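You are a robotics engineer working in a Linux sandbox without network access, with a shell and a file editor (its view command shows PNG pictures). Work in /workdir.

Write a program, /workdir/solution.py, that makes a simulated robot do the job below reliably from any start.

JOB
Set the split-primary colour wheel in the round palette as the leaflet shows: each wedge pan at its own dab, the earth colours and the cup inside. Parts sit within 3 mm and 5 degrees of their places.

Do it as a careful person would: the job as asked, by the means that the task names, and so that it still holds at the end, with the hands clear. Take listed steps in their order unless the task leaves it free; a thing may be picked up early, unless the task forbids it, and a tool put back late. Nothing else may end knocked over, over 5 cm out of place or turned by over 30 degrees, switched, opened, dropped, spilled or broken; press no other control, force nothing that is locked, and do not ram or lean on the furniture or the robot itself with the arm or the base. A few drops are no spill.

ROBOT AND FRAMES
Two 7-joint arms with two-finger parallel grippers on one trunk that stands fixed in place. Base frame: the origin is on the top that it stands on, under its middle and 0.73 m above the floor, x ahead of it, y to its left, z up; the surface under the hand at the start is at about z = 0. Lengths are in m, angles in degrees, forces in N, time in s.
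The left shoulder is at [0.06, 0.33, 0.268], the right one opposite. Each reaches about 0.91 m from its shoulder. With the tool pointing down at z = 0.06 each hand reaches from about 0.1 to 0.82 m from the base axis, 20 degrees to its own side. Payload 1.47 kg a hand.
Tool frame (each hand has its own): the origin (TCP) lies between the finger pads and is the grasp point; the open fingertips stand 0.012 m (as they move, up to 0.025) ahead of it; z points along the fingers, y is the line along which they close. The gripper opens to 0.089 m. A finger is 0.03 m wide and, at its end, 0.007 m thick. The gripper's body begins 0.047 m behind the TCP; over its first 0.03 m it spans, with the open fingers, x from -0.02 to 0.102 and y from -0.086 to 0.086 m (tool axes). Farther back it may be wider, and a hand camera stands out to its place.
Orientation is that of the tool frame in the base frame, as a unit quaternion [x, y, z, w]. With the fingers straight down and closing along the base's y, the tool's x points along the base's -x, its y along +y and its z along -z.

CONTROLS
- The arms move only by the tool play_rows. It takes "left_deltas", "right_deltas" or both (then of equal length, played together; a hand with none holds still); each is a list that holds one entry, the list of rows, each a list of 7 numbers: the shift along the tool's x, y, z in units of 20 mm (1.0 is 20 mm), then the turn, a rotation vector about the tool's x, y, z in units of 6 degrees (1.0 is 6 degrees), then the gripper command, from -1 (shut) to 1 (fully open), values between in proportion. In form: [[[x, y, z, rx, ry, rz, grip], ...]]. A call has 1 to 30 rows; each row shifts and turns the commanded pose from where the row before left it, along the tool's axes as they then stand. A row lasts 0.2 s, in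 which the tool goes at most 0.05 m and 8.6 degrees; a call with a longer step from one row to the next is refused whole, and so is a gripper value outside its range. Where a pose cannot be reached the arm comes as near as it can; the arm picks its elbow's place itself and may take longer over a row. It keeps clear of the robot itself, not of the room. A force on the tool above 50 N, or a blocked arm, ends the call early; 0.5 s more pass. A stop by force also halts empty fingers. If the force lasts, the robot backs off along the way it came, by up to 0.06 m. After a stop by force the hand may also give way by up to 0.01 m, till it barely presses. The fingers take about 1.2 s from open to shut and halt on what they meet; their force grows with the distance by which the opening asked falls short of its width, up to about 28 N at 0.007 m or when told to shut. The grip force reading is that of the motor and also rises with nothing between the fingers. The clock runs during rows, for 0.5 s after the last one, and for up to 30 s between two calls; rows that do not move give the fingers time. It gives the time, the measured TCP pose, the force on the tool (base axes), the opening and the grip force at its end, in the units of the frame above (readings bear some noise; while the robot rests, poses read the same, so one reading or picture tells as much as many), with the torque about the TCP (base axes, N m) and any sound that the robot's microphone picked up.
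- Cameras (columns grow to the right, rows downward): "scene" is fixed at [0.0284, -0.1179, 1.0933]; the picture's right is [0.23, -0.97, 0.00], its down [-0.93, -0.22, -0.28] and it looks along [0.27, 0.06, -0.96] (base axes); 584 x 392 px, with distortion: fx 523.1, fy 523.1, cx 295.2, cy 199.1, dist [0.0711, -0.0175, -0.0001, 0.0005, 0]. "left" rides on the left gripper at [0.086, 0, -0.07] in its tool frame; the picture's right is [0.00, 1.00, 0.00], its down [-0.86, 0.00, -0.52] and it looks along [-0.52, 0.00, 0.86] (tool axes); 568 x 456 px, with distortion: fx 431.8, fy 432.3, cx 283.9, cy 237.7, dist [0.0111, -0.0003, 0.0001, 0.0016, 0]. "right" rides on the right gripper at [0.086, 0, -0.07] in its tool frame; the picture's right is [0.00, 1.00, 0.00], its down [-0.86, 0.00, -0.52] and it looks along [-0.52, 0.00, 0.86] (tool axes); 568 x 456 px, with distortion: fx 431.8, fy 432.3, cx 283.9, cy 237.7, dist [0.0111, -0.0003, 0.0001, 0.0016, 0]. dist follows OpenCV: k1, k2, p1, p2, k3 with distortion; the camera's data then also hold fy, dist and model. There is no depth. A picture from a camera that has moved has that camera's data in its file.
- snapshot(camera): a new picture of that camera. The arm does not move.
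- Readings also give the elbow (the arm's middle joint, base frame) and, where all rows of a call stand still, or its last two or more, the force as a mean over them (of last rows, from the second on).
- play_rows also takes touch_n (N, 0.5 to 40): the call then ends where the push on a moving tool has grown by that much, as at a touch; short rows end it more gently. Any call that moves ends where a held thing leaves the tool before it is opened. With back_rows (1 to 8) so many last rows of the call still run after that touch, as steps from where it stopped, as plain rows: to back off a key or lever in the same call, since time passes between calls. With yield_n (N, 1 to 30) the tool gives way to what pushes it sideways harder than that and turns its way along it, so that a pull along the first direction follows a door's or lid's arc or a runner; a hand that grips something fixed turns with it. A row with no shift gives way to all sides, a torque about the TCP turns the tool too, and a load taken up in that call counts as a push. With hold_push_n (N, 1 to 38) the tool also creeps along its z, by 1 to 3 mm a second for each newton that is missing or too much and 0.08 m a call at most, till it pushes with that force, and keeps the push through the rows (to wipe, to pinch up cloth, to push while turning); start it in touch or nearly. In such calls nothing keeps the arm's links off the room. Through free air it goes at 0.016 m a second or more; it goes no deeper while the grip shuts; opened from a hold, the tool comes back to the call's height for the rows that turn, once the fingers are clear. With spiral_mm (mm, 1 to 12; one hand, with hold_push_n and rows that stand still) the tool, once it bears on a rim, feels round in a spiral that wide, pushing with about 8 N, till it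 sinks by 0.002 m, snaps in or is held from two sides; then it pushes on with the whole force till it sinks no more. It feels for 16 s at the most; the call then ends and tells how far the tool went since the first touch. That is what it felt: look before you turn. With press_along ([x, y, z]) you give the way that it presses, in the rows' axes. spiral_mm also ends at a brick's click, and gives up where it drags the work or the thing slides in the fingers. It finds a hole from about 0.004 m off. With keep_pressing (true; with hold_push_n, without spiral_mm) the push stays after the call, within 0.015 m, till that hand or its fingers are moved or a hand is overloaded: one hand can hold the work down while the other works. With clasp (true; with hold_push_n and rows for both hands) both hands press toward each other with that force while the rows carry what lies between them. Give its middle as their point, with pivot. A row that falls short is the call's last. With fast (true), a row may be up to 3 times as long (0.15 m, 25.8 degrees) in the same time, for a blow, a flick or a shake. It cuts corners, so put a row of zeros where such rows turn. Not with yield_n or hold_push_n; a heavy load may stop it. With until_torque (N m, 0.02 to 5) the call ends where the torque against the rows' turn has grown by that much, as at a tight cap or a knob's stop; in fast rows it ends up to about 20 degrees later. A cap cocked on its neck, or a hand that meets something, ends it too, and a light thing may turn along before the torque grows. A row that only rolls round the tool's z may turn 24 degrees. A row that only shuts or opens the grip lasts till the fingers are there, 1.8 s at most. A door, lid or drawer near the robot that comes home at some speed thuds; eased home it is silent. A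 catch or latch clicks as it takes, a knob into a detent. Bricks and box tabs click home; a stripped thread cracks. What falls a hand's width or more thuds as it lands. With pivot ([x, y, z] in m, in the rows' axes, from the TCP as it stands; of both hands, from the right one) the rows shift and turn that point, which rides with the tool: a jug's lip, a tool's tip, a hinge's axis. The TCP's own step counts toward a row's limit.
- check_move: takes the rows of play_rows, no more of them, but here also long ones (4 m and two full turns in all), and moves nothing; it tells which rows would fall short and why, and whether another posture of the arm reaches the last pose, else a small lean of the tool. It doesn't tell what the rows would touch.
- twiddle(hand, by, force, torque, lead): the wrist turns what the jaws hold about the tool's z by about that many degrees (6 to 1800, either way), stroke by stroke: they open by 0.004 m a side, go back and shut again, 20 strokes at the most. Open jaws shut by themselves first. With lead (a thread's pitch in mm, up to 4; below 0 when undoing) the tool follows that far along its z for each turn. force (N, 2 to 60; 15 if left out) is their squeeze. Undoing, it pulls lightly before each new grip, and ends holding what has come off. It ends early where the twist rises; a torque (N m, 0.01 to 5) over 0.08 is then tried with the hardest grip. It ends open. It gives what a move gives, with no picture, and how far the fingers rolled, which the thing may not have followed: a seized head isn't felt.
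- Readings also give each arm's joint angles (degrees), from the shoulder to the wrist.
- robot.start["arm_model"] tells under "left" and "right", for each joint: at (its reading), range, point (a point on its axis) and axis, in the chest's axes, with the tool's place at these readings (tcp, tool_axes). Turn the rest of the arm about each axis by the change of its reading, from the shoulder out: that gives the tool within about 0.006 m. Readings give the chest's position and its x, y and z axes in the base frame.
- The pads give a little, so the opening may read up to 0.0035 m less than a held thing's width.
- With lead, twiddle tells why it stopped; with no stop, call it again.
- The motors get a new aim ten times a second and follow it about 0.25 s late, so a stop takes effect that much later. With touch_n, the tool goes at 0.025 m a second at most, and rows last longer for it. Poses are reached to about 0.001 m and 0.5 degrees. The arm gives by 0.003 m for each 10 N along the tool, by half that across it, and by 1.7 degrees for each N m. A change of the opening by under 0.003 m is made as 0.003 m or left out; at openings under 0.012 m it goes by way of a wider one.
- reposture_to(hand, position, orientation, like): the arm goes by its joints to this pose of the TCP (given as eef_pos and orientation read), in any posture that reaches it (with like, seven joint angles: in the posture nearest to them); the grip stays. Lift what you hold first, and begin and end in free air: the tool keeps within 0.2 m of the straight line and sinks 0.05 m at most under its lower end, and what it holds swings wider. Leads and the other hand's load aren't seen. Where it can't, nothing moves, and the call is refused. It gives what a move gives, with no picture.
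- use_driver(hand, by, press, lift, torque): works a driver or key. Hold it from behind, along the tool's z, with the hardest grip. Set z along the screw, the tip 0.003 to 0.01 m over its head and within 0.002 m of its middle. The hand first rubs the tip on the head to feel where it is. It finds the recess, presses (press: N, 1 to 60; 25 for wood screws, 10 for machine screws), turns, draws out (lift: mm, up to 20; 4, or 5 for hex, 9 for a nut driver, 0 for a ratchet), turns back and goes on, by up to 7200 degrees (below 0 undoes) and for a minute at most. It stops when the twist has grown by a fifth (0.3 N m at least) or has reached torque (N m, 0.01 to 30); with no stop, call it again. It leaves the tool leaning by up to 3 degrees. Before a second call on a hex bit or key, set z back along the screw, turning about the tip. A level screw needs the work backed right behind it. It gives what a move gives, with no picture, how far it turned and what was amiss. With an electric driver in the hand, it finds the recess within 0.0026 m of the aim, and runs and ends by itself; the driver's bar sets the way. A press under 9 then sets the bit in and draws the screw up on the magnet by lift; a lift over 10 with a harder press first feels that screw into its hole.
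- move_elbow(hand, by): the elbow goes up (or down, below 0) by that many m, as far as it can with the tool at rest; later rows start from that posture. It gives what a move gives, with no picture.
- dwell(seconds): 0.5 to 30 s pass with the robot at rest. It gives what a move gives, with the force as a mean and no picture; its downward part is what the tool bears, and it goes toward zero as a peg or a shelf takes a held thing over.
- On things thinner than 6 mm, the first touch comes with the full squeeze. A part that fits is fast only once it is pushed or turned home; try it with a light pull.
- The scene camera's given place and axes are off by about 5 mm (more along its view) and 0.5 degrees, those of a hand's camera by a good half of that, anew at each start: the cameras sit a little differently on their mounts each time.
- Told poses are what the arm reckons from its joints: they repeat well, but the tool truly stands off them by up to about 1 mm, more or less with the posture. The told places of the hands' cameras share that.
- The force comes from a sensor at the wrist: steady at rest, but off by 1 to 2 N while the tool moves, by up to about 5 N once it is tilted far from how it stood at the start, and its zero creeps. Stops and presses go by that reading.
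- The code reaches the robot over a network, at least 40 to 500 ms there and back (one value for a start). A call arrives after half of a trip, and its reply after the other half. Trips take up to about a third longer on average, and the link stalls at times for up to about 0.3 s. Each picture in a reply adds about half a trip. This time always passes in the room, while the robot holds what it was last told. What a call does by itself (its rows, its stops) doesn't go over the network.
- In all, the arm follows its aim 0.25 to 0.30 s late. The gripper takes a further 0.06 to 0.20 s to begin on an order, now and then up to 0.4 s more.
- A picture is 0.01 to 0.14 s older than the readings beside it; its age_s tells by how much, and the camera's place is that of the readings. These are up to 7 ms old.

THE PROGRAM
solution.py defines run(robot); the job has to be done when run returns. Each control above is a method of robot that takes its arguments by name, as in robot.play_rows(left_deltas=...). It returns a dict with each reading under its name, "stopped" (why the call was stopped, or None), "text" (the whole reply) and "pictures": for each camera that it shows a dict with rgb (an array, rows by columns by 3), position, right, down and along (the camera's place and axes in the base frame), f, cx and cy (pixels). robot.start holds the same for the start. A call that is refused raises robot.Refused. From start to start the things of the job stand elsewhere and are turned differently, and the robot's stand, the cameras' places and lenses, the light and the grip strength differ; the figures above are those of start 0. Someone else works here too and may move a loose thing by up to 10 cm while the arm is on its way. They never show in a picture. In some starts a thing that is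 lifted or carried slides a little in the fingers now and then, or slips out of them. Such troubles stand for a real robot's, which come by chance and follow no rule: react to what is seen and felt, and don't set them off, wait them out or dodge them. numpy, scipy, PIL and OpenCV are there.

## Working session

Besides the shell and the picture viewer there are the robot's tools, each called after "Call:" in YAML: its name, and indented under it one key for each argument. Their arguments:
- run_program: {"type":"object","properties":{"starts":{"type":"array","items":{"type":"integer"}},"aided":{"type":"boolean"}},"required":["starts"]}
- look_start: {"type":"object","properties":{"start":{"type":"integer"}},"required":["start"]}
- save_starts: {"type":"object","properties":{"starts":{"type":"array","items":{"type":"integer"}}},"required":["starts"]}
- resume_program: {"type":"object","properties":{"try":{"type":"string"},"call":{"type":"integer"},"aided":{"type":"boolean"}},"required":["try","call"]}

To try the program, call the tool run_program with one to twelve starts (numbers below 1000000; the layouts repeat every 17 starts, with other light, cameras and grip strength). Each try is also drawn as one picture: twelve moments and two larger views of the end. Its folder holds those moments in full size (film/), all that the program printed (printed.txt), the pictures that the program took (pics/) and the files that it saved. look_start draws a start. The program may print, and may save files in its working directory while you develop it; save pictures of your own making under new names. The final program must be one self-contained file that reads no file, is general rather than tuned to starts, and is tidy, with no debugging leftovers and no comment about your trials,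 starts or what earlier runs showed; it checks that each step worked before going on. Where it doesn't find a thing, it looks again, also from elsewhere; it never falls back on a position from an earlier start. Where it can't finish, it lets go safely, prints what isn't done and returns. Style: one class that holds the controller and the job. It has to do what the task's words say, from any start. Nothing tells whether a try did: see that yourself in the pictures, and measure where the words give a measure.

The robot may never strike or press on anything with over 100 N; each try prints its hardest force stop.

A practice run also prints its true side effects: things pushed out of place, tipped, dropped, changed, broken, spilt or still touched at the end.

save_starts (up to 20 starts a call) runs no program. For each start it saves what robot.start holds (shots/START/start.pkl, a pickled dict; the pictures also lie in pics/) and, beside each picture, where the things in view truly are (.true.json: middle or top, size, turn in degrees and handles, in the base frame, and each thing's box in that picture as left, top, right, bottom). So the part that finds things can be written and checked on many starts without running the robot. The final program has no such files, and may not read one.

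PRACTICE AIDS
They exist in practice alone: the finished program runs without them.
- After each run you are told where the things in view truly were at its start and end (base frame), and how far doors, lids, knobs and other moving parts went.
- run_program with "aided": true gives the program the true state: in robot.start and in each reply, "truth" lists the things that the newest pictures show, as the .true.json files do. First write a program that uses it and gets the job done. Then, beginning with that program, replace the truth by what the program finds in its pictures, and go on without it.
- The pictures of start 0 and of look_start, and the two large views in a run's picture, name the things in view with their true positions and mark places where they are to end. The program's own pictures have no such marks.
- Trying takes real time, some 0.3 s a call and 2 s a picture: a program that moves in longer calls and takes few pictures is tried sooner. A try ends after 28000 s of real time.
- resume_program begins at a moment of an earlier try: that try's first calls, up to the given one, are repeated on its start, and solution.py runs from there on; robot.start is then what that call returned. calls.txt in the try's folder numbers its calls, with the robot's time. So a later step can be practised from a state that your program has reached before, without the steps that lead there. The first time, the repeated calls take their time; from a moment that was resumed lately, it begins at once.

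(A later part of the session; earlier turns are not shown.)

Call:
run_program:
  starts: [697374,287981,829823,402835,889325,772638,940939,827720,729835]

```text
start 697374: the program ran to its end; ended at 814 s after 484 calls; force stops 0; side effects: none; picture: runs/029_start697374/film.png
truly, at the start (base frame, m): scarlet wedge pan middle [0.308, 0.327, 0.022], turned -118.0 degrees; mixed orange wedge pan middle [0.214, -0.239, 0.022], turned -82.0 degrees; gamboge wedge pan middle [0.452, 0.162, 0.022], turned -71.0 degrees; lemon yellow wedge pan middle [0.34, -0.333, 0.022], turned 178.0 degrees; mixed green wedge pan middle [0.245, 0.19, 0.022], turned -112.0 degrees; phthalo blue wedge pan middle [0.416, -0.49, 0.015], turned -179.0 degrees; ultramarine wedge pan middle [0.34, 0.227, 0.022], turned -52.0 degrees; mixed violet wedge pan middle [0.459, -0.236, 0.022], turned -63.0 degrees; permanent rose wedge pan middle [0.309, -0.467, 0.022], turned -171.0 degrees; yellow ochre round pan middle [0.34, 0.155, 0.022], turned -90.0 degrees; red sienna round pan middle [0.175, -0.333, 0.015], turned 95.0 degrees; raw umber round pan middle [0.437, 0.293, 0.022], turned 67.0 degrees; sap green round pan middle [0.34, -0.383, 0.022], turned -111.0 degrees; indigo round pan middle [0.181, 0.238, 0.01], turned -116.0 degrees; cool grey round pan middle [0.39, -0.208, 0.022], turned 148.0 degrees; steel dipper cup middle [0.435, -0.363, 0.032], turned -90.0 degrees
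truly, at the end (base frame, m): scarlet wedge pan middle [0.428, -0.078, 0.03], turned -110.0 degrees; mixed orange wedge pan middle [0.388, -0.126, 0.03], turned -150.0 degrees; gamboge wedge pan middle [0.324, -0.138, 0.03], turned 170.0 degrees; lemon yellow wedge pan middle [0.267, -0.106, 0.03], turned 130.0 degrees; mixed green wedge pan middle [0.245, -0.045, 0.03], turned 90.0 degrees; phthalo blue wedge pan middle [0.268, 0.016, 0.03], turned 50.0 degrees; ultramarine wedge pan middle [0.324, 0.048, 0.03], turned 10.0 degrees; mixed violet wedge pan middle [0.387, 0.037, 0.03], turned -30.0 degrees; permanent rose wedge pan middle [0.429, -0.012, 0.03], turned -70.0 degrees; yellow ochre round pan middle [0.382, -0.069, 0.03], turned -87.0 degrees; red sienna round pan middle [0.339, -0.093, 0.03], turned -82.0 degrees; raw umber round pan middle [0.298, -0.069, 0.03], turned -37.0 degrees; sap green round pan middle [0.297, -0.021, 0.03], turned -66.0 degrees; indigo round pan middle [0.34, 0.003, 0.03], turned -160.0 degrees; cool grey round pan middle [0.382, -0.02, 0.03], turned 164.0 degrees; steel dipper cup middle [0.34, -0.045, 0.04], turned 0.0 degrees
The colour wheel is set.

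start 287981: the program ran to its end; ended at 783 s after 545 calls; force stops 0; side effects: none; picture: runs/029_start287981/film.png
truly, at the start (base frame, m): scarlet wedge pan middle [0.364, 0.3, 0.022], turned 27.0 degrees; mixed orange wedge pan middle [0.227, -0.277, 0.022], turned 128.0 degrees; gamboge wedge pan middle [0.403, 0.109, 0.022], turned 130.0 degrees; lemon yellow wedge pan middle [0.316, -0.418, 0.022], turned 178.0 degrees; mixed green wedge pan middle [0.209, 0.13, 0.022], turned 3.0 degrees; phthalo blue wedge pan middle [0.427, -0.497, 0.022], turned 77.0 degrees; ultramarine wedge pan middle [0.34, 0.193, 0.022], turned -3.0 degrees; mixed violet wedge pan middle [0.398, -0.291, 0.022], turned -80.0 degrees; permanent rose wedge pan middle [0.188, -0.493, 0.018], turned 60.0 degrees; yellow ochre round pan middle [0.34, 0.105, 0.022], turned -90.0 degrees; red sienna round pan middle [0.177, -0.376, 0.015], turned -91.0 degrees; raw umber round pan middle [0.438, 0.234, 0.022], turned 91.0 degrees; sap green round pan middle [0.287, -0.552, 0.015], turned -1.0 degrees; indigo round pan middle [0.26, 0.232, 0.022], turned -134.0 degrees; cool grey round pan middle [0.34, -0.295, 0.022], turned -90.0 degrees; steel dipper cup middle [0.468, -0.414, 0.032], turned 86.0 degrees
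truly, at the end (base frame, m): scarlet wedge pan middle [0.429, -0.127, 0.03], turned -110.0 degrees; mixed orange wedge pan middle [0.387, -0.178, 0.03], turned -150.0 degrees; gamboge wedge pan middle [0.323, -0.188, 0.03], turned 170.0 degrees; lemon yellow wedge pan middle [0.268, -0.156, 0.03], turned 130.0 degrees; mixed green wedge pan middle [0.245, -0.096, 0.03], turned 90.0 degrees; phthalo blue wedge pan middle [0.268, -0.034, 0.03], turned 50.0 degrees; ultramarine wedge pan middle [0.323, -0.002, 0.03], turned 10.0 degrees; mixed violet wedge pan middle [0.387, -0.013, 0.03], turned -30.0 degrees; permanent rose wedge pan middle [0.429, -0.063, 0.03], turned -70.0 degrees; yellow ochre round pan middle [0.382, -0.119, 0.03], turned -134.0 degrees; red sienna round pan middle [0.341, -0.144, 0.03], turned 52.0 degrees; raw umber round pan middle [0.298, -0.119, 0.03], turned 77.0 degrees; sap green round pan middle [0.298, -0.071, 0.03], turned 49.0 degrees; indigo round pan middle [0.341, -0.047, 0.03], turned -120.0 degrees; cool grey round pan middle [0.382, -0.071, 0.03], turned -31.0 degrees; steel dipper cup middle [0.34, -0.095, 0.04], turned 100.0 degrees
The colour wheel is set.

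start 829823: the program ran to its end; ended at 1043 s after 626 calls; force stops 0; side effects: none; picture: runs/029_start829823/film.png
truly, at the start (base frame, m): scarlet wedge pan middle [0.318, 0.22, 0.022], turned 86.0 degrees; gamboge wedge pan middle [0.371, 0.023, 0.022], turned 27.0 degrees; lemon yellow wedge pan middle [0.303, -0.456, 0.022], turned -152.0 degrees; mixed green wedge pan middle [0.214, 0.029, 0.022], turned -176.0 degrees; phthalo blue wedge pan middle [0.417, -0.497, 0.022], turned -17.0 degrees; ultramarine wedge pan middle [0.258, 0.145, 0.022], turned -82.0 degrees; mixed violet wedge pan middle [0.384, -0.331, 0.022], turned 173.0 degrees; permanent rose wedge pan middle [0.151, -0.543, 0.022], turned -20.0 degrees; yellow ochre round pan middle [0.29, 0.055, 0.022], turned -90.0 degrees; red sienna round pan middle [0.204, -0.472, 0.022], turned 174.0 degrees; raw umber round pan middle [0.452, 0.198, 0.015], turned 90.0 degrees; sap green round pan middle [0.253, -0.554, 0.022], turned -93.0 degrees; indigo round pan middle [0.124, 0.144, 0.015], turned 87.0 degrees; cool grey round pan middle [0.29, -0.345, 0.022], turned -90.0 degrees; steel dipper cup middle [0.395, -0.388, 0.032], turned 23.0 degrees; colour wheel leaflet middle [0.552, -0.164, 0.133], turned -88.0 degrees
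truly, at the end (base frame, m): scarlet wedge pan middle [0.379, -0.178, 0.03], turned -110.0 degrees; mixed orange wedge pan middle [0.338, -0.227, 0.03], turned -150.0 degrees; gamboge wedge pan middle [0.274, -0.238, 0.03], turned 170.0 degrees; lemon yellow wedge pan middle [0.218, -0.206, 0.03], turned 130.0 degrees; mixed green wedge pan middle [0.195, -0.146, 0.03], turned 90.0 degrees; phthalo blue wedge pan middle [0.218, -0.085, 0.03], turned 50.0 degrees; ultramarine wedge pan middle [0.274, -0.052, 0.03], turned 10.0 degrees; mixed violet wedge pan middle [0.337, -0.063, 0.03], turned -30.0 degrees; permanent rose wedge pan middle [0.379, -0.113, 0.03], turned -70.0 degrees; yellow ochre round pan middle [0.333, -0.169, 0.03], turned -120.0 degrees; red sienna round pan middle [0.29, -0.194, 0.03], turned -153.0 degrees; raw umber round pan middle [0.248, -0.169, 0.03], turned 118.0 degrees; sap green round pan middle [0.248, -0.121, 0.03], turned -63.0 degrees; indigo round pan middle [0.29, -0.097, 0.03], turned -38.0 degrees; cool grey round pan middle [0.332, -0.121, 0.03], turned -44.0 degrees; steel dipper cup middle [0.29, -0.145, 0.04], turned 53.0 degrees
The colour wheel is set.

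start 402835: the program ran to its end; ended at 716 s after 437 calls; force stops 0; side effects: none; picture: runs/029_start402835/film.png
truly, at the start (base frame, m): scarlet wedge pan middle [0.391, 0.337, 0.022], turned 165.0 degrees; mixed orange wedge pan middle [0.251, -0.21, 0.022], turned 170.0 degrees; gamboge wedge pan middle [0.432, 0.155, 0.022], turned 169.0 degrees; lemon yellow wedge pan middle [0.351, -0.365, 0.022], turned 113.0 degrees; mixed green wedge pan middle [0.221, 0.14, 0.022], turned 91.0 degrees; phthalo blue wedge pan middle [0.478, -0.43, 0.022], turned -57.0 degrees; ultramarine wedge pan middle [0.371, 0.238, 0.022], turned 61.0 degrees; mixed violet wedge pan middle [0.447, -0.242, 0.022], turned -118.0 degrees; permanent rose wedge pan middle [0.242, -0.455, 0.022], turned -155.0 degrees; yellow ochre round pan middle [0.34, 0.167, 0.022], turned 105.0 degrees; red sienna round pan middle [0.281, -0.318, 0.022], turned 115.0 degrees; raw umber round pan middle [0.433, 0.259, 0.022], turned -93.0 degrees; sap green round pan middle [0.35, -0.445, 0.022], turned -146.0 degrees; indigo round pan middle [0.16, 0.267, 0.01], turned -32.0 degrees; cool grey round pan middle [0.335, -0.203, 0.022], turned 89.0 degrees; steel dipper cup middle [0.432, -0.333, 0.032], turned -90.0 degrees
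truly, at the end (base frame, m): scarlet wedge pan middle [0.429, -0.077, 0.03], turned -110.0 degrees; mixed orange wedge pan middle [0.387, -0.127, 0.03], turned -150.0 degrees; gamboge wedge pan middle [0.324, -0.139, 0.03], turned 170.0 degrees; lemon yellow wedge pan middle [0.267, -0.106, 0.03], turned 130.0 degrees; mixed green wedge pan middle [0.246, -0.045, 0.03], turned 90.0 degrees; phthalo blue wedge pan middle [0.268, 0.016, 0.03], turned 50.0 degrees; ultramarine wedge pan middle [0.324, 0.048, 0.03], turned 10.0 degrees; mixed violet wedge pan middle [0.387, 0.037, 0.03], turned -30.0 degrees; permanent rose wedge pan middle [0.429, -0.013, 0.03], turned -70.0 degrees; yellow ochre round pan middle [0.382, -0.069, 0.03], turned 119.0 degrees; red sienna round pan middle [0.34, -0.093, 0.03], turned 131.0 degrees; raw umber round pan middle [0.298, -0.07, 0.03], turned -122.0 degrees; sap green round pan middle [0.298, -0.021, 0.03], turned -12.0 degrees; indigo round pan middle [0.341, 0.004, 0.03], turned -72.0 degrees; cool grey round pan middle [0.382, -0.021, 0.03], turned 132.0 degrees; steel dipper cup middle [0.34, -0.045, 0.04], turned 6.0 degrees
The colour wheel is set.

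start 889325: the program ran to its end; ended at 701 s after 464 calls; force stops 0; side effects: none; picture: runs/029_start889325/film.png
truly, at the start (base frame, m): scarlet wedge pan middle [0.364, 0.348, 0.022], turned -42.0 degrees; mixed orange wedge pan middle [0.248, -0.245, 0.022], turned 8.0 degrees; gamboge wedge pan middle [0.465, 0.135, 0.022], turned -71.0 degrees; lemon yellow wedge pan middle [0.352, -0.315, 0.022], turned 0.0 degrees; mixed green wedge pan middle [0.258, 0.141, 0.022], turned -56.0 degrees; phthalo blue wedge pan middle [0.453, -0.461, 0.022], turned -143.0 degrees; ultramarine wedge pan middle [0.327, 0.219, 0.022], turned -12.0 degrees; mixed violet wedge pan middle [0.432, -0.245, 0.022], turned 0.0 degrees; permanent rose wedge pan middle [0.258, -0.46, 0.022], turned -148.0 degrees; yellow ochre round pan middle [0.377, 0.131, 0.022], turned 162.0 degrees; red sienna round pan middle [0.26, -0.317, 0.022], turned 163.0 degrees; raw umber round pan middle [0.476, 0.287, 0.022], turned 92.0 degrees; sap green round pan middle [0.314, -0.379, 0.022], turned 4.0 degrees; indigo round pan middle [0.186, 0.239, 0.015], turned 51.0 degrees; cool grey round pan middle [0.34, -0.245, 0.022], turned -90.0 degrees; steel dipper cup middle [0.462, -0.326, 0.032], turned -25.0 degrees
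truly, at the end (base frame, m): scarlet wedge pan middle [0.428, -0.077, 0.03], turned -110.0 degrees; mixed orange wedge pan middle [0.387, -0.126, 0.03], turned -150.0 degrees; gamboge wedge pan middle [0.324, -0.138, 0.03], turned 170.0 degrees; lemon yellow wedge pan middle [0.268, -0.105, 0.03], turned 130.0 degrees; mixed green wedge pan middle [0.245, -0.045, 0.03], turned 90.0 degrees; phthalo blue wedge pan middle [0.268, 0.017, 0.03], turned 50.0 degrees; ultramarine wedge pan middle [0.324, 0.048, 0.03], turned 10.0 degrees; mixed violet wedge pan middle [0.387, 0.038, 0.03], turned -30.0 degrees; permanent rose wedge pan middle [0.429, -0.012, 0.03], turned -70.0 degrees; yellow ochre round pan middle [0.382, -0.069, 0.03], turned 146.0 degrees; red sienna round pan middle [0.34, -0.093, 0.03], turned -163.0 degrees; raw umber round pan middle [0.298, -0.069, 0.03], turned -13.0 degrees; sap green round pan middle [0.298, -0.019, 0.03], turned 122.0 degrees; indigo round pan middle [0.341, 0.004, 0.03], turned 91.0 degrees; cool grey round pan middle [0.382, -0.02, 0.03], turned -46.0 degrees; steel dipper cup middle [0.34, -0.045, 0.04], turned 32.0 degrees
The colour wheel is set.

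start 772638: the program ran to its end; ended at 778 s after 529 calls; force stops 0; side effects: none; picture: runs/029_start772638/film.png
truly, at the start (base frame, m): scarlet wedge pan middle [0.354, 0.42, 0.022], turned -106.0 degrees; mixed orange wedge pan middle [0.233, -0.122, 0.022], turned -134.0 degrees; gamboge wedge pan middle [0.39, 0.234, 0.022], turned 98.0 degrees; lemon yellow wedge pan middle [0.36, -0.277, 0.022], turned 177.0 degrees; mixed green wedge pan middle [0.234, 0.281, 0.022], turned -145.0 degrees; phthalo blue wedge pan middle [0.429, -0.374, 0.022], turned 136.0 degrees; ultramarine wedge pan middle [0.34, 0.343, 0.022], turned -3.0 degrees; mixed violet wedge pan middle [0.465, -0.164, 0.022], turned -106.0 degrees; permanent rose wedge pan middle [0.206, -0.325, 0.022], turned -149.0 degrees; yellow ochre round pan middle [0.34, 0.255, 0.022], turned -90.0 degrees; red sienna round pan middle [0.188, -0.205, 0.016], turned 63.0 degrees; raw umber round pan middle [0.423, 0.382, 0.022], turned 118.0 degrees; sap green round pan middle [0.348, -0.397, 0.015], turned -1.0 degrees; indigo round pan middle [0.163, 0.394, 0.01], turned 105.0 degrees; cool grey round pan middle [0.355, -0.104, 0.022], turned -160.0 degrees; steel dipper cup middle [0.474, -0.242, 0.032], turned -109.0 degrees
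truly, at the end (base frame, m): scarlet wedge pan middle [0.428, 0.022, 0.03], turned -110.0 degrees; mixed orange wedge pan middle [0.387, -0.027, 0.03], turned -150.0 degrees; gamboge wedge pan middle [0.323, -0.039, 0.03], turned 170.0 degrees; lemon yellow wedge pan middle [0.268, -0.007, 0.03], turned 130.0 degrees; mixed green wedge pan middle [0.245, 0.055, 0.03], turned 90.0 degrees; phthalo blue wedge pan middle [0.268, 0.116, 0.03], turned 50.0 degrees; ultramarine wedge pan middle [0.323, 0.148, 0.03], turned 10.0 degrees; mixed violet wedge pan middle [0.388, 0.137, 0.03], turned -30.0 degrees; permanent rose wedge pan middle [0.428, 0.088, 0.03], turned -70.0 degrees; yellow ochre round pan middle [0.382, 0.031, 0.03], turned -104.0 degrees; red sienna round pan middle [0.34, 0.007, 0.03], turned 176.0 degrees; raw umber round pan middle [0.297, 0.031, 0.03], turned 58.0 degrees; sap green round pan middle [0.298, 0.079, 0.03], turned 10.0 degrees; indigo round pan middle [0.34, 0.104, 0.03], turned 122.0 degrees; cool grey round pan middle [0.382, 0.08, 0.03], turned -145.0 degrees; steel dipper cup middle [0.341, 0.055, 0.04], turned -93.0 degrees
The colour wheel is set.

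start 940939: the program ran to its end; ended at 734 s after 509 calls; force stops 0; side effects: none; picture: runs/029_start940939/film.png
truly, at the start (base frame, m): scarlet wedge pan middle [0.398, 0.161, 0.022], turned 157.0 degrees; mixed orange wedge pan middle [0.239, -0.414, 0.022], turned 41.0 degrees; gamboge wedge pan middle [0.429, -0.013, 0.022], turned -66.0 degrees; lemon yellow wedge pan middle [0.339, -0.506, 0.022], turned 89.0 degrees; mixed green wedge pan middle [0.208, -0.003, 0.022], turned -161.0 degrees; phthalo blue wedge pan middle [0.452, -0.568, 0.022], turned 124.0 degrees; ultramarine wedge pan middle [0.315, 0.078, 0.022], turned -75.0 degrees; mixed violet wedge pan middle [0.452, -0.359, 0.022], turned 165.0 degrees; permanent rose wedge pan middle [0.249, -0.591, 0.022], turned 175.0 degrees; yellow ochre round pan middle [0.345, -0.026, 0.022], turned 127.0 degrees; red sienna round pan middle [0.205, -0.498, 0.022], turned 176.0 degrees; raw umber round pan middle [0.445, 0.089, 0.022], turned -74.0 degrees; sap green round pan middle [0.329, -0.647, 0.015], turned -2.0 degrees; indigo round pan middle [0.247, 0.066, 0.022], turned -52.0 degrees; cool grey round pan middle [0.38, -0.405, 0.022], turned 164.0 degrees; steel dipper cup middle [0.405, -0.493, 0.032], turned -31.0 degrees
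truly, at the end (base frame, m): scarlet wedge pan middle [0.43, -0.227, 0.03], turned -110.0 degrees; mixed orange wedge pan middle [0.388, -0.277, 0.03], turned -150.0 degrees; gamboge wedge pan middle [0.324, -0.288, 0.03], turned 170.0 degrees; lemon yellow wedge pan middle [0.267, -0.256, 0.03], turned 130.0 degrees; mixed green wedge pan middle [0.246, -0.196, 0.03], turned 90.0 degrees; phthalo blue wedge pan middle [0.268, -0.134, 0.03], turned 50.0 degrees; ultramarine wedge pan middle [0.323, -0.102, 0.03], turned 9.0 degrees; mixed violet wedge pan middle [0.387, -0.113, 0.03], turned -30.0 degrees; permanent rose wedge pan middle [0.429, -0.163, 0.03], turned -70.0 degrees; yellow ochre round pan middle [0.382, -0.22, 0.03], turned 112.0 degrees; red sienna round pan middle [0.341, -0.244, 0.03], turned -66.0 degrees; raw umber round pan middle [0.298, -0.219, 0.03], turned -103.0 degrees; sap green round pan middle [0.298, -0.17, 0.03], turned 44.0 degrees; indigo round pan middle [0.34, -0.147, 0.03], turned -83.0 degrees; cool grey round pan middle [0.382, -0.171, 0.03], turned -166.0 degrees; steel dipper cup middle [0.341, -0.195, 0.04], turned 61.0 degrees
The colour wheel is set.

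start 827720: the program ran to its end; ended at 813 s after 525 calls; force stops 0; side effects: none; picture: runs/029_start827720/film.png
truly, at the start (base frame, m): scarlet wedge pan middle [0.284, 0.459, 0.022], turned 52.0 degrees; mixed orange wedge pan middle [0.217, -0.108, 0.022], turned -175.0 degrees; gamboge wedge pan middle [0.432, 0.255, 0.022], turned 169.0 degrees; lemon yellow wedge pan middle [0.31, -0.224, 0.022], turned -91.0 degrees; mixed green wedge pan middle [0.248, 0.255, 0.022], turned 170.0 degrees; phthalo blue wedge pan middle [0.368, -0.325, 0.022], turned 83.0 degrees; ultramarine wedge pan middle [0.365, 0.333, 0.022], turned -2.0 degrees; mixed violet wedge pan middle [0.4, -0.159, 0.022], turned 110.0 degrees; permanent rose wedge pan middle [0.261, -0.297, 0.022], turned 88.0 degrees; yellow ochre round pan middle [0.34, 0.255, 0.022], turned -90.0 degrees; red sienna round pan middle [0.259, -0.207, 0.022], turned 46.0 degrees; raw umber round pan middle [0.502, 0.322, 0.015], turned -87.0 degrees; sap green round pan middle [0.275, -0.402, 0.015], turned -4.0 degrees; cool grey round pan middle [0.337, -0.116, 0.022], turned -173.0 degrees; steel dipper cup middle [0.432, -0.233, 0.032], turned -90.0 degrees; colour wheel leaflet middle [0.614, 0.065, 0.133], turned -89.0 degrees
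truly, at the end (base frame, m): scarlet wedge pan middle [0.429, 0.022, 0.03], turned -110.0 degrees; mixed orange wedge pan middle [0.388, -0.027, 0.03], turned -150.0 degrees; gamboge wedge pan middle [0.323, -0.038, 0.03], turned 170.0 degrees; lemon yellow wedge pan middle [0.267, -0.006, 0.03], turned 130.0 degrees; mixed green wedge pan middle [0.245, 0.054, 0.03], turned 90.0 degrees; phthalo blue wedge pan middle [0.267, 0.115, 0.03], turned 50.0 degrees; ultramarine wedge pan middle [0.323, 0.149, 0.03], turned 10.0 degrees; mixed violet wedge pan middle [0.387, 0.137, 0.03], turned -30.0 degrees; permanent rose wedge pan middle [0.428, 0.087, 0.03], turned -70.0 degrees; yellow ochre round pan middle [0.382, 0.03, 0.03], turned -136.0 degrees; red sienna round pan middle [0.34, 0.007, 0.03], turned 76.0 degrees; raw umber round pan middle [0.297, 0.031, 0.03], turned 46.0 degrees; sap green round pan middle [0.298, 0.079, 0.03], turned -146.0 degrees; indigo round pan middle [0.34, 0.104, 0.03], turned 116.0 degrees; cool grey round pan middle [0.382, 0.08, 0.03], turned -142.0 degrees; steel dipper cup middle [0.34, 0.055, 0.04], turned -77.0 degrees
The colour wheel is set.

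start 729835: the program ran to its end; ended at 962 s after 595 calls; force stops 0; side effects: none; picture: runs/029_start729835/film.png
truly, at the start (base frame, m): scarlet wedge pan middle [0.328, 0.356, 0.022], turned 36.0 degrees; mixed orange wedge pan middle [0.279, -0.228, 0.022], turned -17.0 degrees; gamboge wedge pan middle [0.413, 0.139, 0.022], turned -155.0 degrees; lemon yellow wedge pan middle [0.34, -0.333, 0.022], turned 178.0 degrees; mixed green wedge pan middle [0.26, 0.142, 0.022], turned 174.0 degrees; phthalo blue wedge pan middle [0.388, -0.461, 0.022], turned 41.0 degrees; ultramarine wedge pan middle [0.314, 0.235, 0.022], turned 145.0 degrees; mixed violet wedge pan middle [0.432, -0.245, 0.022], turned 0.0 degrees; permanent rose wedge pan middle [0.191, -0.428, 0.019], turned 113.0 degrees; yellow ochre round pan middle [0.34, 0.155, 0.022], turned -90.0 degrees; red sienna round pan middle [0.214, -0.339, 0.022], turned -95.0 degrees; raw umber round pan middle [0.492, 0.219, 0.016], turned -163.0 degrees; sap green round pan middle [0.32, -0.387, 0.022], turned -35.0 degrees; indigo round pan middle [0.217, 0.213, 0.022], turned -78.0 degrees; cool grey round pan middle [0.354, -0.218, 0.022], turned 139.0 degrees; steel dipper cup middle [0.479, -0.369, 0.032], turned 81.0 degrees
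truly, at the end (base frame, m): scarlet wedge pan middle [0.429, -0.077, 0.03], turned -110.0 degrees; mixed orange wedge pan middle [0.387, -0.127, 0.03], turned -150.0 degrees; gamboge wedge pan middle [0.324, -0.139, 0.03], turned 170.0 degrees; lemon yellow wedge pan middle [0.268, -0.105, 0.03], turned 130.0 degrees; mixed green wedge pan middle [0.246, -0.045, 0.03], turned 90.0 degrees; phthalo blue wedge pan middle [0.268, 0.016, 0.03], turned 50.0 degrees; ultramarine wedge pan middle [0.324, 0.048, 0.03], turned 10.0 degrees; mixed violet wedge pan middle [0.388, 0.037, 0.03], turned -30.0 degrees; permanent rose wedge pan middle [0.428, -0.012, 0.03], turned -70.0 degrees; yellow ochre round pan middle [0.382, -0.069, 0.03], turned -92.0 degrees; red sienna round pan middle [0.34, -0.093, 0.03], turned -51.0 degrees; raw umber round pan middle [0.298, -0.069, 0.03], turned 150.0 degrees; sap green round pan middle [0.298, -0.02, 0.03], turned -21.0 degrees; indigo round pan middle [0.34, 0.003, 0.03], turned -143.0 degrees; cool grey round pan middle [0.382, -0.02, 0.03], turned 138.0 degrees; steel dipper cup middle [0.34, -0.045, 0.04], turned -121.0 degrees
The colour wheel is set.
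```

```bash
cd /workdir && md5sum solution.py dev/final_v2.py && ls runs | tail -11 && ls runs/029_start697374 && cat dev/chk.py && head -c 600 runs/029_start697374/calls.txt
```

```text
915df119076ffd9c21ae5c84f5506d8e  solution.py
915df119076ffd9c21ae5c84f5506d8e  dev/final_v2.py
028_start2028
028_start2030
029_start287981
029_start402835
029_start697374
029_start729835
029_start772638
029_start827720
029_start829823
029_start889325
029_start940939
calls.txt
film
film.png
pics
printed.txt
solution.py
import sys,glob,pickle,numpy as np
B={'umber':210,'sienna':270,'ochre':330,'grey':30,'indigo':90,'sap':150,'cup':0,'rose':20,'scarlet':340,'lemon':220,'gamboge':260,'phthalo':140,'ultramarine':100,'violet':60,'mixed green':180,'orange':300}
for a in sys.argv[1:]:
  for run in sorted(glob.glob('runs/'+a)):
    D=pickle.load(open(run+'/log.pkl','rb')); T={t['name']:t for e in [dict(truth=D['start'].get('truth'))]+D['log'] for t in e['truth'] or []}
    if not T: print(run,'no truth'); continue
    pal=next((t for n,t in T.items() if 'palette' in n),None); worst=[0,0,0,0]
    c,yaw=(np.array(pal['centre']),pal['yaw']+90) if pal else ((D['log'][-1]['state']['palette']['pos']/.005).round()*.005,0)
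    for k,b in B.items():
        t=next(t for n,t in T.items() if k in n); r=0 if k=='cup' else .049 if 'round' in t['name'] else .0945
        p=c[:2]+r*np.array([np.cos(np.radians(b+yaw)),np.sin(np.radians(b+yaw))]); e=[np.linalg.norm(t['centre'][:2]-p)*1e3,abs(t['centre'][2]-(.04 if k=='cup' else .03))*1e3,abs((t['yaw']-(b+yaw-90)+180)%360-180) if r>.05 else 0,t['tilt']]
        worst=np.maximum(worst,e)
    print(run,bool(pal),c[:2],'xy z yaw tilt',np.round(worst,1),'min gap %.3f'%min([m['gap'] for m in D.get('moves',[])[12:]] or [9]))
1 0.9 s play_rows
2 2.3 s play_rows
3 8.2 s reposture_to
4 10.4 s reposture_to
5 12.5 s reposture_to
6 14.1 s reposture_to
7 15.7 s reposture_to
8 16.9 s dwell
9 17.1 s snapshot
10 18.5 s dwell
11 18.9 s snapshot
12 22.3 s reposture_to
13 25.9 s reposture_to
14 27.1 s dwell
15 27.3 s snapshot
16 30.4 s reposture_to
17 31.6 s dwell
18 31.9 s snapshot
19 34.6 s reposture_to
20 35.8 s dwell
21 36.1 s snapshot
22 39.3 s reposture_to
23 40.6 s dwell
24 40.8 s snapshot
25 42.8 s reposture_to
26 44.4 s reposture_to
27 45.7 s dwell
28 46.0 s snapshot
29 47.9 s reposture_to
30 49.9 s reposture_to
31 51
```

Call:
run_program:
  starts: [593921,35710,939652,522167,867914,280871,726442,61182]

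```text
start 593921: the program ran to its end; ended at 771 s after 533 calls; force stops 0; side effects: none; picture: runs/030_start593921/film.png
truly, at the start (base frame, m): scarlet wedge pan middle [0.34, 0.331, 0.022], turned 173.0 degrees; mixed orange wedge pan middle [0.276, -0.226, 0.022], turned -51.0 degrees; gamboge wedge pan middle [0.432, 0.155, 0.022], turned 169.0 degrees; lemon yellow wedge pan middle [0.34, -0.333, 0.022], turned 178.0 degrees; mixed green wedge pan middle [0.22, 0.184, 0.022], turned 93.0 degrees; phthalo blue wedge pan middle [0.411, -0.47, 0.022], turned 149.0 degrees; ultramarine wedge pan middle [0.34, 0.243, 0.022], turned -3.0 degrees; mixed violet wedge pan middle [0.432, -0.245, 0.022], turned 0.0 degrees; permanent rose wedge pan middle [0.313, -0.47, 0.022], turned -80.0 degrees; yellow ochre round pan middle [0.339, 0.174, 0.022], turned -45.0 degrees; red sienna round pan middle [0.217, -0.313, 0.022], turned -125.0 degrees; raw umber round pan middle [0.416, 0.21, 0.022], turned 19.0 degrees; sap green round pan middle [0.354, -0.392, 0.022], turned -27.0 degrees; indigo round pan middle [0.179, 0.271, 0.01], turned 179.0 degrees; cool grey round pan middle [0.34, -0.245, 0.022], turned -90.0 degrees; steel dipper cup middle [0.47, -0.341, 0.032], turned -72.0 degrees
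truly, at the end (base frame, m): scarlet wedge pan middle [0.429, -0.077, 0.03], turned -110.0 degrees; mixed orange wedge pan middle [0.388, -0.127, 0.03], turned -150.0 degrees; gamboge wedge pan middle [0.324, -0.137, 0.03], turned 170.0 degrees; lemon yellow wedge pan middle [0.268, -0.105, 0.03], turned 130.0 degrees; mixed green wedge pan middle [0.246, -0.044, 0.03], turned 90.0 degrees; phthalo blue wedge pan middle [0.268, 0.017, 0.03], turned 50.0 degrees; ultramarine wedge pan middle [0.324, 0.048, 0.03], turned 10.0 degrees; mixed violet wedge pan middle [0.387, 0.038, 0.03], turned -30.0 degrees; permanent rose wedge pan middle [0.429, -0.013, 0.03], turned -70.0 degrees; yellow ochre round pan middle [0.383, -0.069, 0.03], turned -92.0 degrees; red sienna round pan middle [0.34, -0.094, 0.03], turned -79.0 degrees; raw umber round pan middle [0.298, -0.069, 0.03], turned -26.0 degrees; sap green round pan middle [0.298, -0.02, 0.03], turned 34.0 degrees; indigo round pan middle [0.34, 0.004, 0.03], turned -162.0 degrees; cool grey round pan middle [0.382, -0.021, 0.03], turned -90.0 degrees; steel dipper cup middle [0.341, -0.045, 0.04], turned -12.0 degrees
The colour wheel is set.

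start 35710: the program ran to its end; ended at 806 s after 551 calls; force stops 0; side effects: none; picture: runs/030_start35710/film.png
truly, at the start (base frame, m): scarlet wedge pan middle [0.279, 0.292, 0.022], turned 125.0 degrees; mixed orange wedge pan middle [0.253, -0.289, 0.022], turned -89.0 degrees; gamboge wedge pan middle [0.382, 0.105, 0.022], turned 169.0 degrees; lemon yellow wedge pan middle [0.288, -0.37, 0.022], turned 148.0 degrees; phthalo blue wedge pan middle [0.44, -0.535, 0.015], turned 50.0 degrees; ultramarine wedge pan middle [0.275, 0.191, 0.022], turned -12.0 degrees; mixed violet wedge pan middle [0.396, -0.276, 0.022], turned -134.0 degrees; permanent rose wedge pan middle [0.141, -0.453, 0.019], turned -177.0 degrees; yellow ochre round pan middle [0.29, 0.105, 0.022], turned -90.0 degrees; red sienna round pan middle [0.17, -0.362, 0.022], turned -147.0 degrees; raw umber round pan middle [0.382, 0.166, 0.022], turned 120.0 degrees; sap green round pan middle [0.276, -0.444, 0.022], turned -157.0 degrees; cool grey round pan middle [0.312, -0.255, 0.022], turned -13.0 degrees; steel dipper cup middle [0.421, -0.382, 0.032], turned -159.0 degrees; colour wheel leaflet middle [0.56, -0.055, 0.133], turned -90.0 degrees; round palette middle [0.29, -0.095, 0.02], turned -90.0 degrees
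truly, at the end (base frame, m): scarlet wedge pan middle [0.379, -0.127, 0.03], turned -110.0 degrees; mixed orange wedge pan middle [0.338, -0.176, 0.03], turned -150.0 degrees; gamboge wedge pan middle [0.274, -0.187, 0.03], turned 170.0 degrees; lemon yellow wedge pan middle [0.218, -0.155, 0.03], turned 130.0 degrees; mixed green wedge pan middle [0.196, -0.095, 0.03], turned 90.0 degrees; phthalo blue wedge pan middle [0.218, -0.034, 0.03], turned 50.0 degrees; ultramarine wedge pan middle [0.274, -0.001, 0.03], turned 10.0 degrees; mixed violet wedge pan middle [0.338, -0.013, 0.03], turned -30.0 degrees; permanent rose wedge pan middle [0.379, -0.063, 0.03], turned -70.0 degrees; yellow ochre round pan middle [0.332, -0.119, 0.03], turned -134.0 degrees; red sienna round pan middle [0.29, -0.143, 0.03], turned -8.0 degrees; raw umber round pan middle [0.248, -0.119, 0.03], turned 121.0 degrees; sap green round pan middle [0.248, -0.071, 0.03], turned -7.0 degrees; indigo round pan middle [0.29, -0.046, 0.03], turned 148.0 degrees; cool grey round pan middle [0.332, -0.071, 0.03], turned -11.0 degrees; steel dipper cup middle [0.29, -0.094, 0.04], turned -145.0 degrees
The colour wheel is set.

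start 939652: the program ran to its end; ended at 917 s after 578 calls; force stops 0; side effects: none; picture: runs/030_start939652/film.png
truly, at the start (base frame, m): scarlet wedge pan middle [0.338, 0.457, 0.022], turned -26.0 degrees; mixed orange wedge pan middle [0.188, -0.108, 0.019], turned 15.0 degrees; gamboge wedge pan middle [0.412, 0.245, 0.022], turned -133.0 degrees; lemon yellow wedge pan middle [0.384, -0.206, 0.022], turned -154.0 degrees; mixed green wedge pan middle [0.172, 0.298, 0.016], turned 87.0 degrees; phthalo blue wedge pan middle [0.419, -0.363, 0.022], turned 123.0 degrees; ultramarine wedge pan middle [0.308, 0.362, 0.022], turned 99.0 degrees; mixed violet wedge pan middle [0.458, -0.13, 0.022], turned -92.0 degrees; yellow ochre round pan middle [0.334, 0.219, 0.022], turned 179.0 degrees; red sienna round pan middle [0.226, -0.166, 0.022], turned -14.0 degrees; raw umber round pan middle [0.474, 0.395, 0.022], turned 31.0 degrees; indigo round pan middle [0.234, 0.383, 0.022], turned -38.0 degrees; cool grey round pan middle [0.378, -0.108, 0.022], turned -40.0 degrees; steel dipper cup middle [0.534, -0.205, 0.018], turned 100.0 degrees; colour wheel leaflet middle [0.6, 0.055, 0.133], turned -90.0 degrees; round palette middle [0.34, 0.055, 0.02], turned -90.0 degrees
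truly, at the end (base frame, m): scarlet wedge pan middle [0.428, 0.022, 0.03], turned -110.0 degrees; mixed orange wedge pan middle [0.388, -0.026, 0.03], turned -150.0 degrees; gamboge wedge pan middle [0.323, -0.038, 0.03], turned 170.0 degrees; lemon yellow wedge pan middle [0.268, -0.005, 0.03], turned 130.0 degrees; mixed green wedge pan middle [0.245, 0.056, 0.03], turned 90.0 degrees; phthalo blue wedge pan middle [0.268, 0.116, 0.03], turned 50.0 degrees; ultramarine wedge pan middle [0.323, 0.149, 0.03], turned 10.0 degrees; mixed violet wedge pan middle [0.387, 0.138, 0.03], turned -30.0 degrees; permanent rose wedge pan middle [0.428, 0.088, 0.03], turned -70.0 degrees; yellow ochre round pan middle [0.382, 0.031, 0.03], turned 133.0 degrees; red sienna round pan middle [0.34, 0.007, 0.03], turned 15.0 degrees; raw umber round pan middle [0.298, 0.031, 0.03], turned 14.0 degrees; sap green round pan middle [0.298, 0.079, 0.03], turned -50.0 degrees; indigo round pan middle [0.34, 0.104, 0.03], turned -38.0 degrees; cool grey round pan middle [0.382, 0.08, 0.03], turned -38.0 degrees; steel dipper cup middle [0.34, 0.056, 0.04], turned -155.0 degrees
The colour wheel is set.

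start 522167: the program ran to its end; ended at 780 s after 493 calls; force stops 0; side effects: none; picture: runs/030_start522167/film.png
truly, at the start (base frame, m): scarlet wedge pan middle [0.313, 0.328, 0.022], turned -45.0 degrees; mixed orange wedge pan middle [0.292, -0.241, 0.022], turned -92.0 degrees; gamboge wedge pan middle [0.414, 0.173, 0.022], turned -169.0 degrees; lemon yellow wedge pan middle [0.395, -0.342, 0.022], turned -94.0 degrees; mixed green wedge pan middle [0.226, 0.167, 0.022], turned 15.0 degrees; phthalo blue wedge pan middle [0.475, -0.436, 0.022], turned 102.0 degrees; ultramarine wedge pan middle [0.34, 0.243, 0.022], turned -3.0 degrees; mixed violet wedge pan middle [0.447, -0.225, 0.022], turned 87.0 degrees; permanent rose wedge pan middle [0.268, -0.472, 0.022], turned -97.0 degrees; yellow ochre round pan middle [0.34, 0.155, 0.022], turned -90.0 degrees; red sienna round pan middle [0.175, -0.306, 0.015], turned -87.0 degrees; raw umber round pan middle [0.427, 0.295, 0.022], turned 3.0 degrees; sap green round pan middle [0.35, -0.459, 0.022], turned 21.0 degrees; cool grey round pan middle [0.364, -0.219, 0.022], turned 112.0 degrees; steel dipper cup middle [0.455, -0.302, 0.032], turned 35.0 degrees; round palette middle [0.34, -0.045, 0.02], turned -90.0 degrees
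truly, at the end (base frame, m): scarlet wedge pan middle [0.428, -0.077, 0.03], turned -110.0 degrees; mixed orange wedge pan middle [0.387, -0.127, 0.03], turned -150.0 degrees; gamboge wedge pan middle [0.324, -0.138, 0.03], turned 170.0 degrees; lemon yellow wedge pan middle [0.268, -0.106, 0.03], turned 130.0 degrees; mixed green wedge pan middle [0.245, -0.044, 0.03], turned 90.0 degrees; phthalo blue wedge pan middle [0.267, 0.016, 0.03], turned 50.0 degrees; ultramarine wedge pan middle [0.323, 0.048, 0.03], turned 10.0 degrees; mixed violet wedge pan middle [0.387, 0.036, 0.03], turned -30.0 degrees; permanent rose wedge pan middle [0.429, -0.013, 0.03], turned -70.0 degrees; yellow ochre round pan middle [0.382, -0.069, 0.03], turned -104.0 degrees; red sienna round pan middle [0.34, -0.093, 0.03], turned 36.0 degrees; raw umber round pan middle [0.298, -0.069, 0.03], turned 3.0 degrees; sap green round pan middle [0.298, -0.021, 0.03], turned 35.0 degrees; indigo round pan middle [0.34, 0.003, 0.03], turned -124.0 degrees; cool grey round pan middle [0.382, -0.02, 0.03], turned 158.0 degrees; steel dipper cup middle [0.34, -0.045, 0.04], turned 49.0 degrees
The colour wheel is set.

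start 867914: the program ran to its end; ended at 813 s after 533 calls; force stops 0; side effects: none; picture: runs/030_start867914/film.png
truly, at the start (base frame, m): scarlet wedge pan middle [0.309, 0.399, 0.022], turned 78.0 degrees; mixed orange wedge pan middle [0.19, -0.163, 0.019], turned 30.0 degrees; gamboge wedge pan middle [0.432, 0.255, 0.022], turned 169.0 degrees; lemon yellow wedge pan middle [0.296, -0.224, 0.022], turned -40.0 degrees; mixed green wedge pan middle [0.281, 0.246, 0.022], turned 135.0 degrees; phthalo blue wedge pan middle [0.464, -0.338, 0.022], turned 27.0 degrees; ultramarine wedge pan middle [0.377, 0.359, 0.022], turned -79.0 degrees; mixed violet wedge pan middle [0.407, -0.13, 0.022], turned 171.0 degrees; permanent rose wedge pan middle [0.212, -0.333, 0.022], turned 77.0 degrees; yellow ochre round pan middle [0.356, 0.234, 0.022], turned -59.0 degrees; red sienna round pan middle [0.223, -0.255, 0.022], turned 5.0 degrees; raw umber round pan middle [0.493, 0.378, 0.015], turned 35.0 degrees; sap green round pan middle [0.308, -0.396, 0.015], turned 178.0 degrees; indigo round pan middle [0.186, 0.364, 0.015], turned 86.0 degrees; cool grey round pan middle [0.33, -0.115, 0.022], turned -174.0 degrees; steel dipper cup middle [0.449, -0.243, 0.032], turned 36.0 degrees
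truly, at the end (base frame, m): scarlet wedge pan middle [0.429, 0.024, 0.03], turned -110.0 degrees; mixed orange wedge pan middle [0.388, -0.026, 0.03], turned -150.0 degrees; gamboge wedge pan middle [0.324, -0.038, 0.03], turned 170.0 degrees; lemon yellow wedge pan middle [0.268, -0.005, 0.03], turned 130.0 degrees; mixed green wedge pan middle [0.246, 0.055, 0.03], turned 90.0 degrees; phthalo blue wedge pan middle [0.268, 0.116, 0.03], turned 50.0 degrees; ultramarine wedge pan middle [0.324, 0.148, 0.03], turned 10.0 degrees; mixed violet wedge pan middle [0.388, 0.137, 0.03], turned -30.0 degrees; permanent rose wedge pan middle [0.429, 0.088, 0.03], turned -70.0 degrees; yellow ochre round pan middle [0.382, 0.031, 0.03], turned -106.0 degrees; red sienna round pan middle [0.34, 0.007, 0.03], turned 154.0 degrees; raw umber round pan middle [0.298, 0.031, 0.03], turned -74.0 degrees; sap green round pan middle [0.298, 0.079, 0.03], turned 137.0 degrees; indigo round pan middle [0.34, 0.103, 0.03], turned -10.0 degrees; cool grey round pan middle [0.382, 0.079, 0.03], turned -174.0 degrees; steel dipper cup middle [0.34, 0.055, 0.04], turned 96.0 degrees
The colour wheel is set.

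start 280871: the program ran to its end; ended at 1057 s after 550 calls; force stops 0; side effects: none; picture: runs/030_start280871/film.png
truly, at the start (base frame, m): scarlet wedge pan middle [0.358, 0.304, 0.022], turned 159.0 degrees; mixed orange wedge pan middle [0.248, -0.245, 0.022], turned 8.0 degrees; gamboge wedge pan middle [0.432, 0.155, 0.022], turned 169.0 degrees; lemon yellow wedge pan middle [0.34, -0.333, 0.022], turned 178.0 degrees; mixed green wedge pan middle [0.233, 0.148, 0.022], turned 43.0 degrees; phthalo blue wedge pan middle [0.494, -0.398, 0.015], turned 90.0 degrees; ultramarine wedge pan middle [0.34, 0.243, 0.022], turned -3.0 degrees; mixed violet wedge pan middle [0.432, -0.245, 0.022], turned 0.0 degrees; permanent rose wedge pan middle [0.246, -0.439, 0.022], turned -31.0 degrees; yellow ochre round pan middle [0.34, 0.155, 0.022], turned -90.0 degrees; red sienna round pan middle [0.267, -0.373, 0.022], turned 104.0 degrees; raw umber round pan middle [0.432, 0.243, 0.022], turned -90.0 degrees; sap green round pan middle [0.33, -0.391, 0.022], turned -99.0 degrees; indigo round pan middle [0.149, 0.22, 0.01], turned 143.0 degrees; cool grey round pan middle [0.351, -0.214, 0.022], turned -129.0 degrees; steel dipper cup middle [0.415, -0.347, 0.032], turned -35.0 degrees
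truly, at the end (base frame, m): scarlet wedge pan middle [0.43, -0.077, 0.03], turned -110.0 degrees; mixed orange wedge pan middle [0.388, -0.126, 0.03], turned -150.0 degrees; gamboge wedge pan middle [0.324, -0.138, 0.03], turned 170.0 degrees; lemon yellow wedge pan middle [0.268, -0.106, 0.03], turned 130.0 degrees; mixed green wedge pan middle [0.246, -0.044, 0.03], turned 90.0 degrees; phthalo blue wedge pan middle [0.268, 0.016, 0.03], turned 50.0 degrees; ultramarine wedge pan middle [0.324, 0.048, 0.03], turned 10.0 degrees; mixed violet wedge pan middle [0.388, 0.037, 0.03], turned -30.0 degrees; permanent rose wedge pan middle [0.429, -0.012, 0.03], turned -70.0 degrees; yellow ochre round pan middle [0.383, -0.069, 0.03], turned -137.0 degrees; red sienna round pan middle [0.34, -0.093, 0.03], turned 164.0 degrees; raw umber round pan middle [0.297, -0.07, 0.03], turned -178.0 degrees; sap green round pan middle [0.299, -0.02, 0.03], turned -55.0 degrees; indigo round pan middle [0.341, 0.004, 0.03], turned -64.0 degrees; cool grey round pan middle [0.382, -0.02, 0.03], turned -129.0 degrees; steel dipper cup middle [0.341, -0.045, 0.04], turned 54.0 degrees
The colour wheel is set.

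start 726442: the program ran to its end; ended at 786 s after 462 calls; force stops 0; side effects: none; picture: runs/030_start726442/film.png
truly, at the start (base frame, m): scarlet wedge pan middle [0.374, 0.433, 0.022], turned 31.0 degrees; mixed orange wedge pan middle [0.263, -0.125, 0.022], turned -151.0 degrees; gamboge wedge pan middle [0.432, 0.255, 0.022], turned 169.0 degrees; lemon yellow wedge pan middle [0.368, -0.209, 0.022], turned 92.0 degrees; mixed green wedge pan middle [0.221, 0.23, 0.022], turned -43.0 degrees; phthalo blue wedge pan middle [0.404, -0.322, 0.022], turned 150.0 degrees; ultramarine wedge pan middle [0.374, 0.331, 0.022], turned 88.0 degrees; mixed violet wedge pan middle [0.432, -0.145, 0.022], turned 0.0 degrees; permanent rose wedge pan middle [0.201, -0.253, 0.022], turned 8.0 degrees; yellow ochre round pan middle [0.357, 0.224, 0.022], turned -31.0 degrees; red sienna round pan middle [0.266, -0.199, 0.022], turned -173.0 degrees; raw umber round pan middle [0.462, 0.327, 0.022], turned 7.0 degrees; sap green round pan middle [0.315, -0.342, 0.022], turned -87.0 degrees; indigo round pan middle [0.184, 0.37, 0.01], turned 63.0 degrees; cool grey round pan middle [0.36, -0.116, 0.022], turned 176.0 degrees; steel dipper cup middle [0.471, -0.205, 0.032], turned -57.0 degrees
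truly, at the end (base frame, m): scarlet wedge pan middle [0.429, 0.023, 0.03], turned -110.0 degrees; mixed orange wedge pan middle [0.388, -0.027, 0.03], turned -150.0 degrees; gamboge wedge pan middle [0.324, -0.038, 0.03], turned 170.0 degrees; lemon yellow wedge pan middle [0.268, -0.006, 0.03], turned 130.0 degrees; mixed green wedge pan middle [0.246, 0.056, 0.03], turned 90.0 degrees; phthalo blue wedge pan middle [0.268, 0.115, 0.03], turned 50.0 degrees; ultramarine wedge pan middle [0.324, 0.148, 0.03], turned 10.0 degrees; mixed violet wedge pan middle [0.387, 0.138, 0.03], turned -30.0 degrees; permanent rose wedge pan middle [0.429, 0.088, 0.03], turned -70.0 degrees; yellow ochre round pan middle [0.383, 0.03, 0.03], turned -32.0 degrees; red sienna round pan middle [0.34, 0.006, 0.03], turned -175.0 degrees; raw umber round pan middle [0.298, 0.031, 0.03], turned 7.0 degrees; sap green round pan middle [0.298, 0.079, 0.03], turned 33.0 degrees; indigo round pan middle [0.34, 0.103, 0.03], turned -107.0 degrees; cool grey round pan middle [0.382, 0.079, 0.03], turned 176.0 degrees; steel dipper cup middle [0.34, 0.055, 0.04], turned -42.0 degrees
The colour wheel is set.

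start 61182: the program ran to its end; ended at 716 s after 445 calls; force stops 0; side effects: none; picture: runs/030_start61182/film.png
truly, at the start (base frame, m): scarlet wedge pan middle [0.286, 0.359, 0.022], turned 145.0 degrees; mixed orange wedge pan middle [0.236, -0.274, 0.022], turned 47.0 degrees; gamboge wedge pan middle [0.382, 0.155, 0.022], turned 169.0 degrees; lemon yellow wedge pan middle [0.304, -0.356, 0.022], turned 15.0 degrees; mixed green wedge pan middle [0.194, 0.139, 0.022], turned 54.0 degrees; phthalo blue wedge pan middle [0.356, -0.46, 0.022], turned 148.0 degrees; ultramarine wedge pan middle [0.33, 0.25, 0.022], turned -71.0 degrees; mixed violet wedge pan middle [0.382, -0.245, 0.022], turned 0.0 degrees; permanent rose wedge pan middle [0.221, -0.49, 0.015], turned 176.0 degrees; yellow ochre round pan middle [0.283, 0.136, 0.022], turned 144.0 degrees; raw umber round pan middle [0.398, 0.273, 0.022], turned -67.0 degrees; sap green round pan middle [0.29, -0.421, 0.022], turned -90.0 degrees; indigo round pan middle [0.215, 0.291, 0.022], turned -64.0 degrees; cool grey round pan middle [0.285, -0.208, 0.022], turned 176.0 degrees; steel dipper cup middle [0.413, -0.36, 0.032], turned 11.0 degrees; colour wheel leaflet middle [0.545, -0.017, 0.133], turned -90.0 degrees
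truly, at the end (base frame, m): scarlet wedge pan middle [0.378, -0.077, 0.03], turned -110.0 degrees; mixed orange wedge pan middle [0.337, -0.127, 0.03], turned -150.0 degrees; gamboge wedge pan middle [0.273, -0.138, 0.03], turned 170.0 degrees; lemon yellow wedge pan middle [0.217, -0.105, 0.03], turned 130.0 degrees; mixed green wedge pan middle [0.195, -0.045, 0.03], turned 90.0 degrees; phthalo blue wedge pan middle [0.217, 0.016, 0.03], turned 50.0 degrees; ultramarine wedge pan middle [0.273, 0.049, 0.03], turned 10.0 degrees; mixed violet wedge pan middle [0.337, 0.037, 0.03], turned -30.0 degrees; permanent rose wedge pan middle [0.379, -0.012, 0.03], turned -70.0 degrees; yellow ochre round pan middle [0.332, -0.069, 0.03], turned 145.0 degrees; red sienna round pan middle [0.29, -0.094, 0.03], turned -88.0 degrees; raw umber round pan middle [0.247, -0.069, 0.03], turned -142.0 degrees; sap green round pan middle [0.248, -0.021, 0.03], turned -90.0 degrees; indigo round pan middle [0.29, 0.004, 0.03], turned -48.0 degrees; cool grey round pan middle [0.332, -0.02, 0.03], turned -170.0 degrees; steel dipper cup middle [0.289, -0.045, 0.04], turned 25.0 degrees
The colour wheel is set.
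```

```bash
cd /workdir && cat runs/0{29,30}*/calls.txt | cut -d' ' -f4- | sort | uniq -c | sort -rn | head -20; ls runs/030_start61182/film; ls runs/030_start61182/pics | head -5; for r in runs/029* runs/030*; do echo $r $(ls $r/pics/*.png | wc -l) $(grep -c snapshot $r/calls.txt) $(cat $r/printed.txt); done; cat $(ls runs/030_start61182/pics/*.json | tail -1)
```

```text
   3331 play_rows
   1940 reposture_to
   1471 snapshot
   1471 dwell
    602 check_move
00_0s.png
01_24s.png
02_64s.png
03_88s.png
04_112s.png
05_178s.png
06_220s.png
07_303s.png
08_375s.png
09_469s.png
10_646s.png
11_716s.png
000_left.json
000_left.png
000_right.json
000_right.png
000_scene.json
runs/029_start287981 94 91 The colour wheel is set.
runs/029_start402835 76 73 The colour wheel is set.
runs/029_start697374 85 82 The colour wheel is set.
runs/029_start729835 105 102 The colour wheel is set.
runs/029_start772638 93 90 The colour wheel is set.
runs/029_start827720 94 91 The colour wheel is set.
runs/029_start829823 98 95 The colour wheel is set.
runs/029_start889325 80 77 The colour wheel is set.
runs/029_start940939 88 85 The colour wheel is set.
runs/030_start280871 94 91 The colour wheel is set.
runs/030_start35710 93 90 The colour wheel is set.
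runs/030_start522167 87 84 The colour wheel is set.
runs/030_start593921 88 85 The colour wheel is set.
runs/030_start61182 72 69 The colour wheel is set.
runs/030_start726442 80 77 The colour wheel is set.
runs/030_start867914 93 90 The colour wheel is set.
runs/030_start939652 102 99 The colour wheel is set.
{"position": [0.1795, -0.045, 0.2946], "right": [-0.0024, 1.0, 0.0008], "down": [0.8543, 0.0016, 0.5199], "along": [0.5199, 0.0019, -0.8543], "f": 431.8, "cx": 283.9, "cy": 237.7, "fy": 432.3, "dist": [0.0111, -0.0003, 0.0001, 0.0016, 0], "model": "radial", "age_s": 0.046}
```

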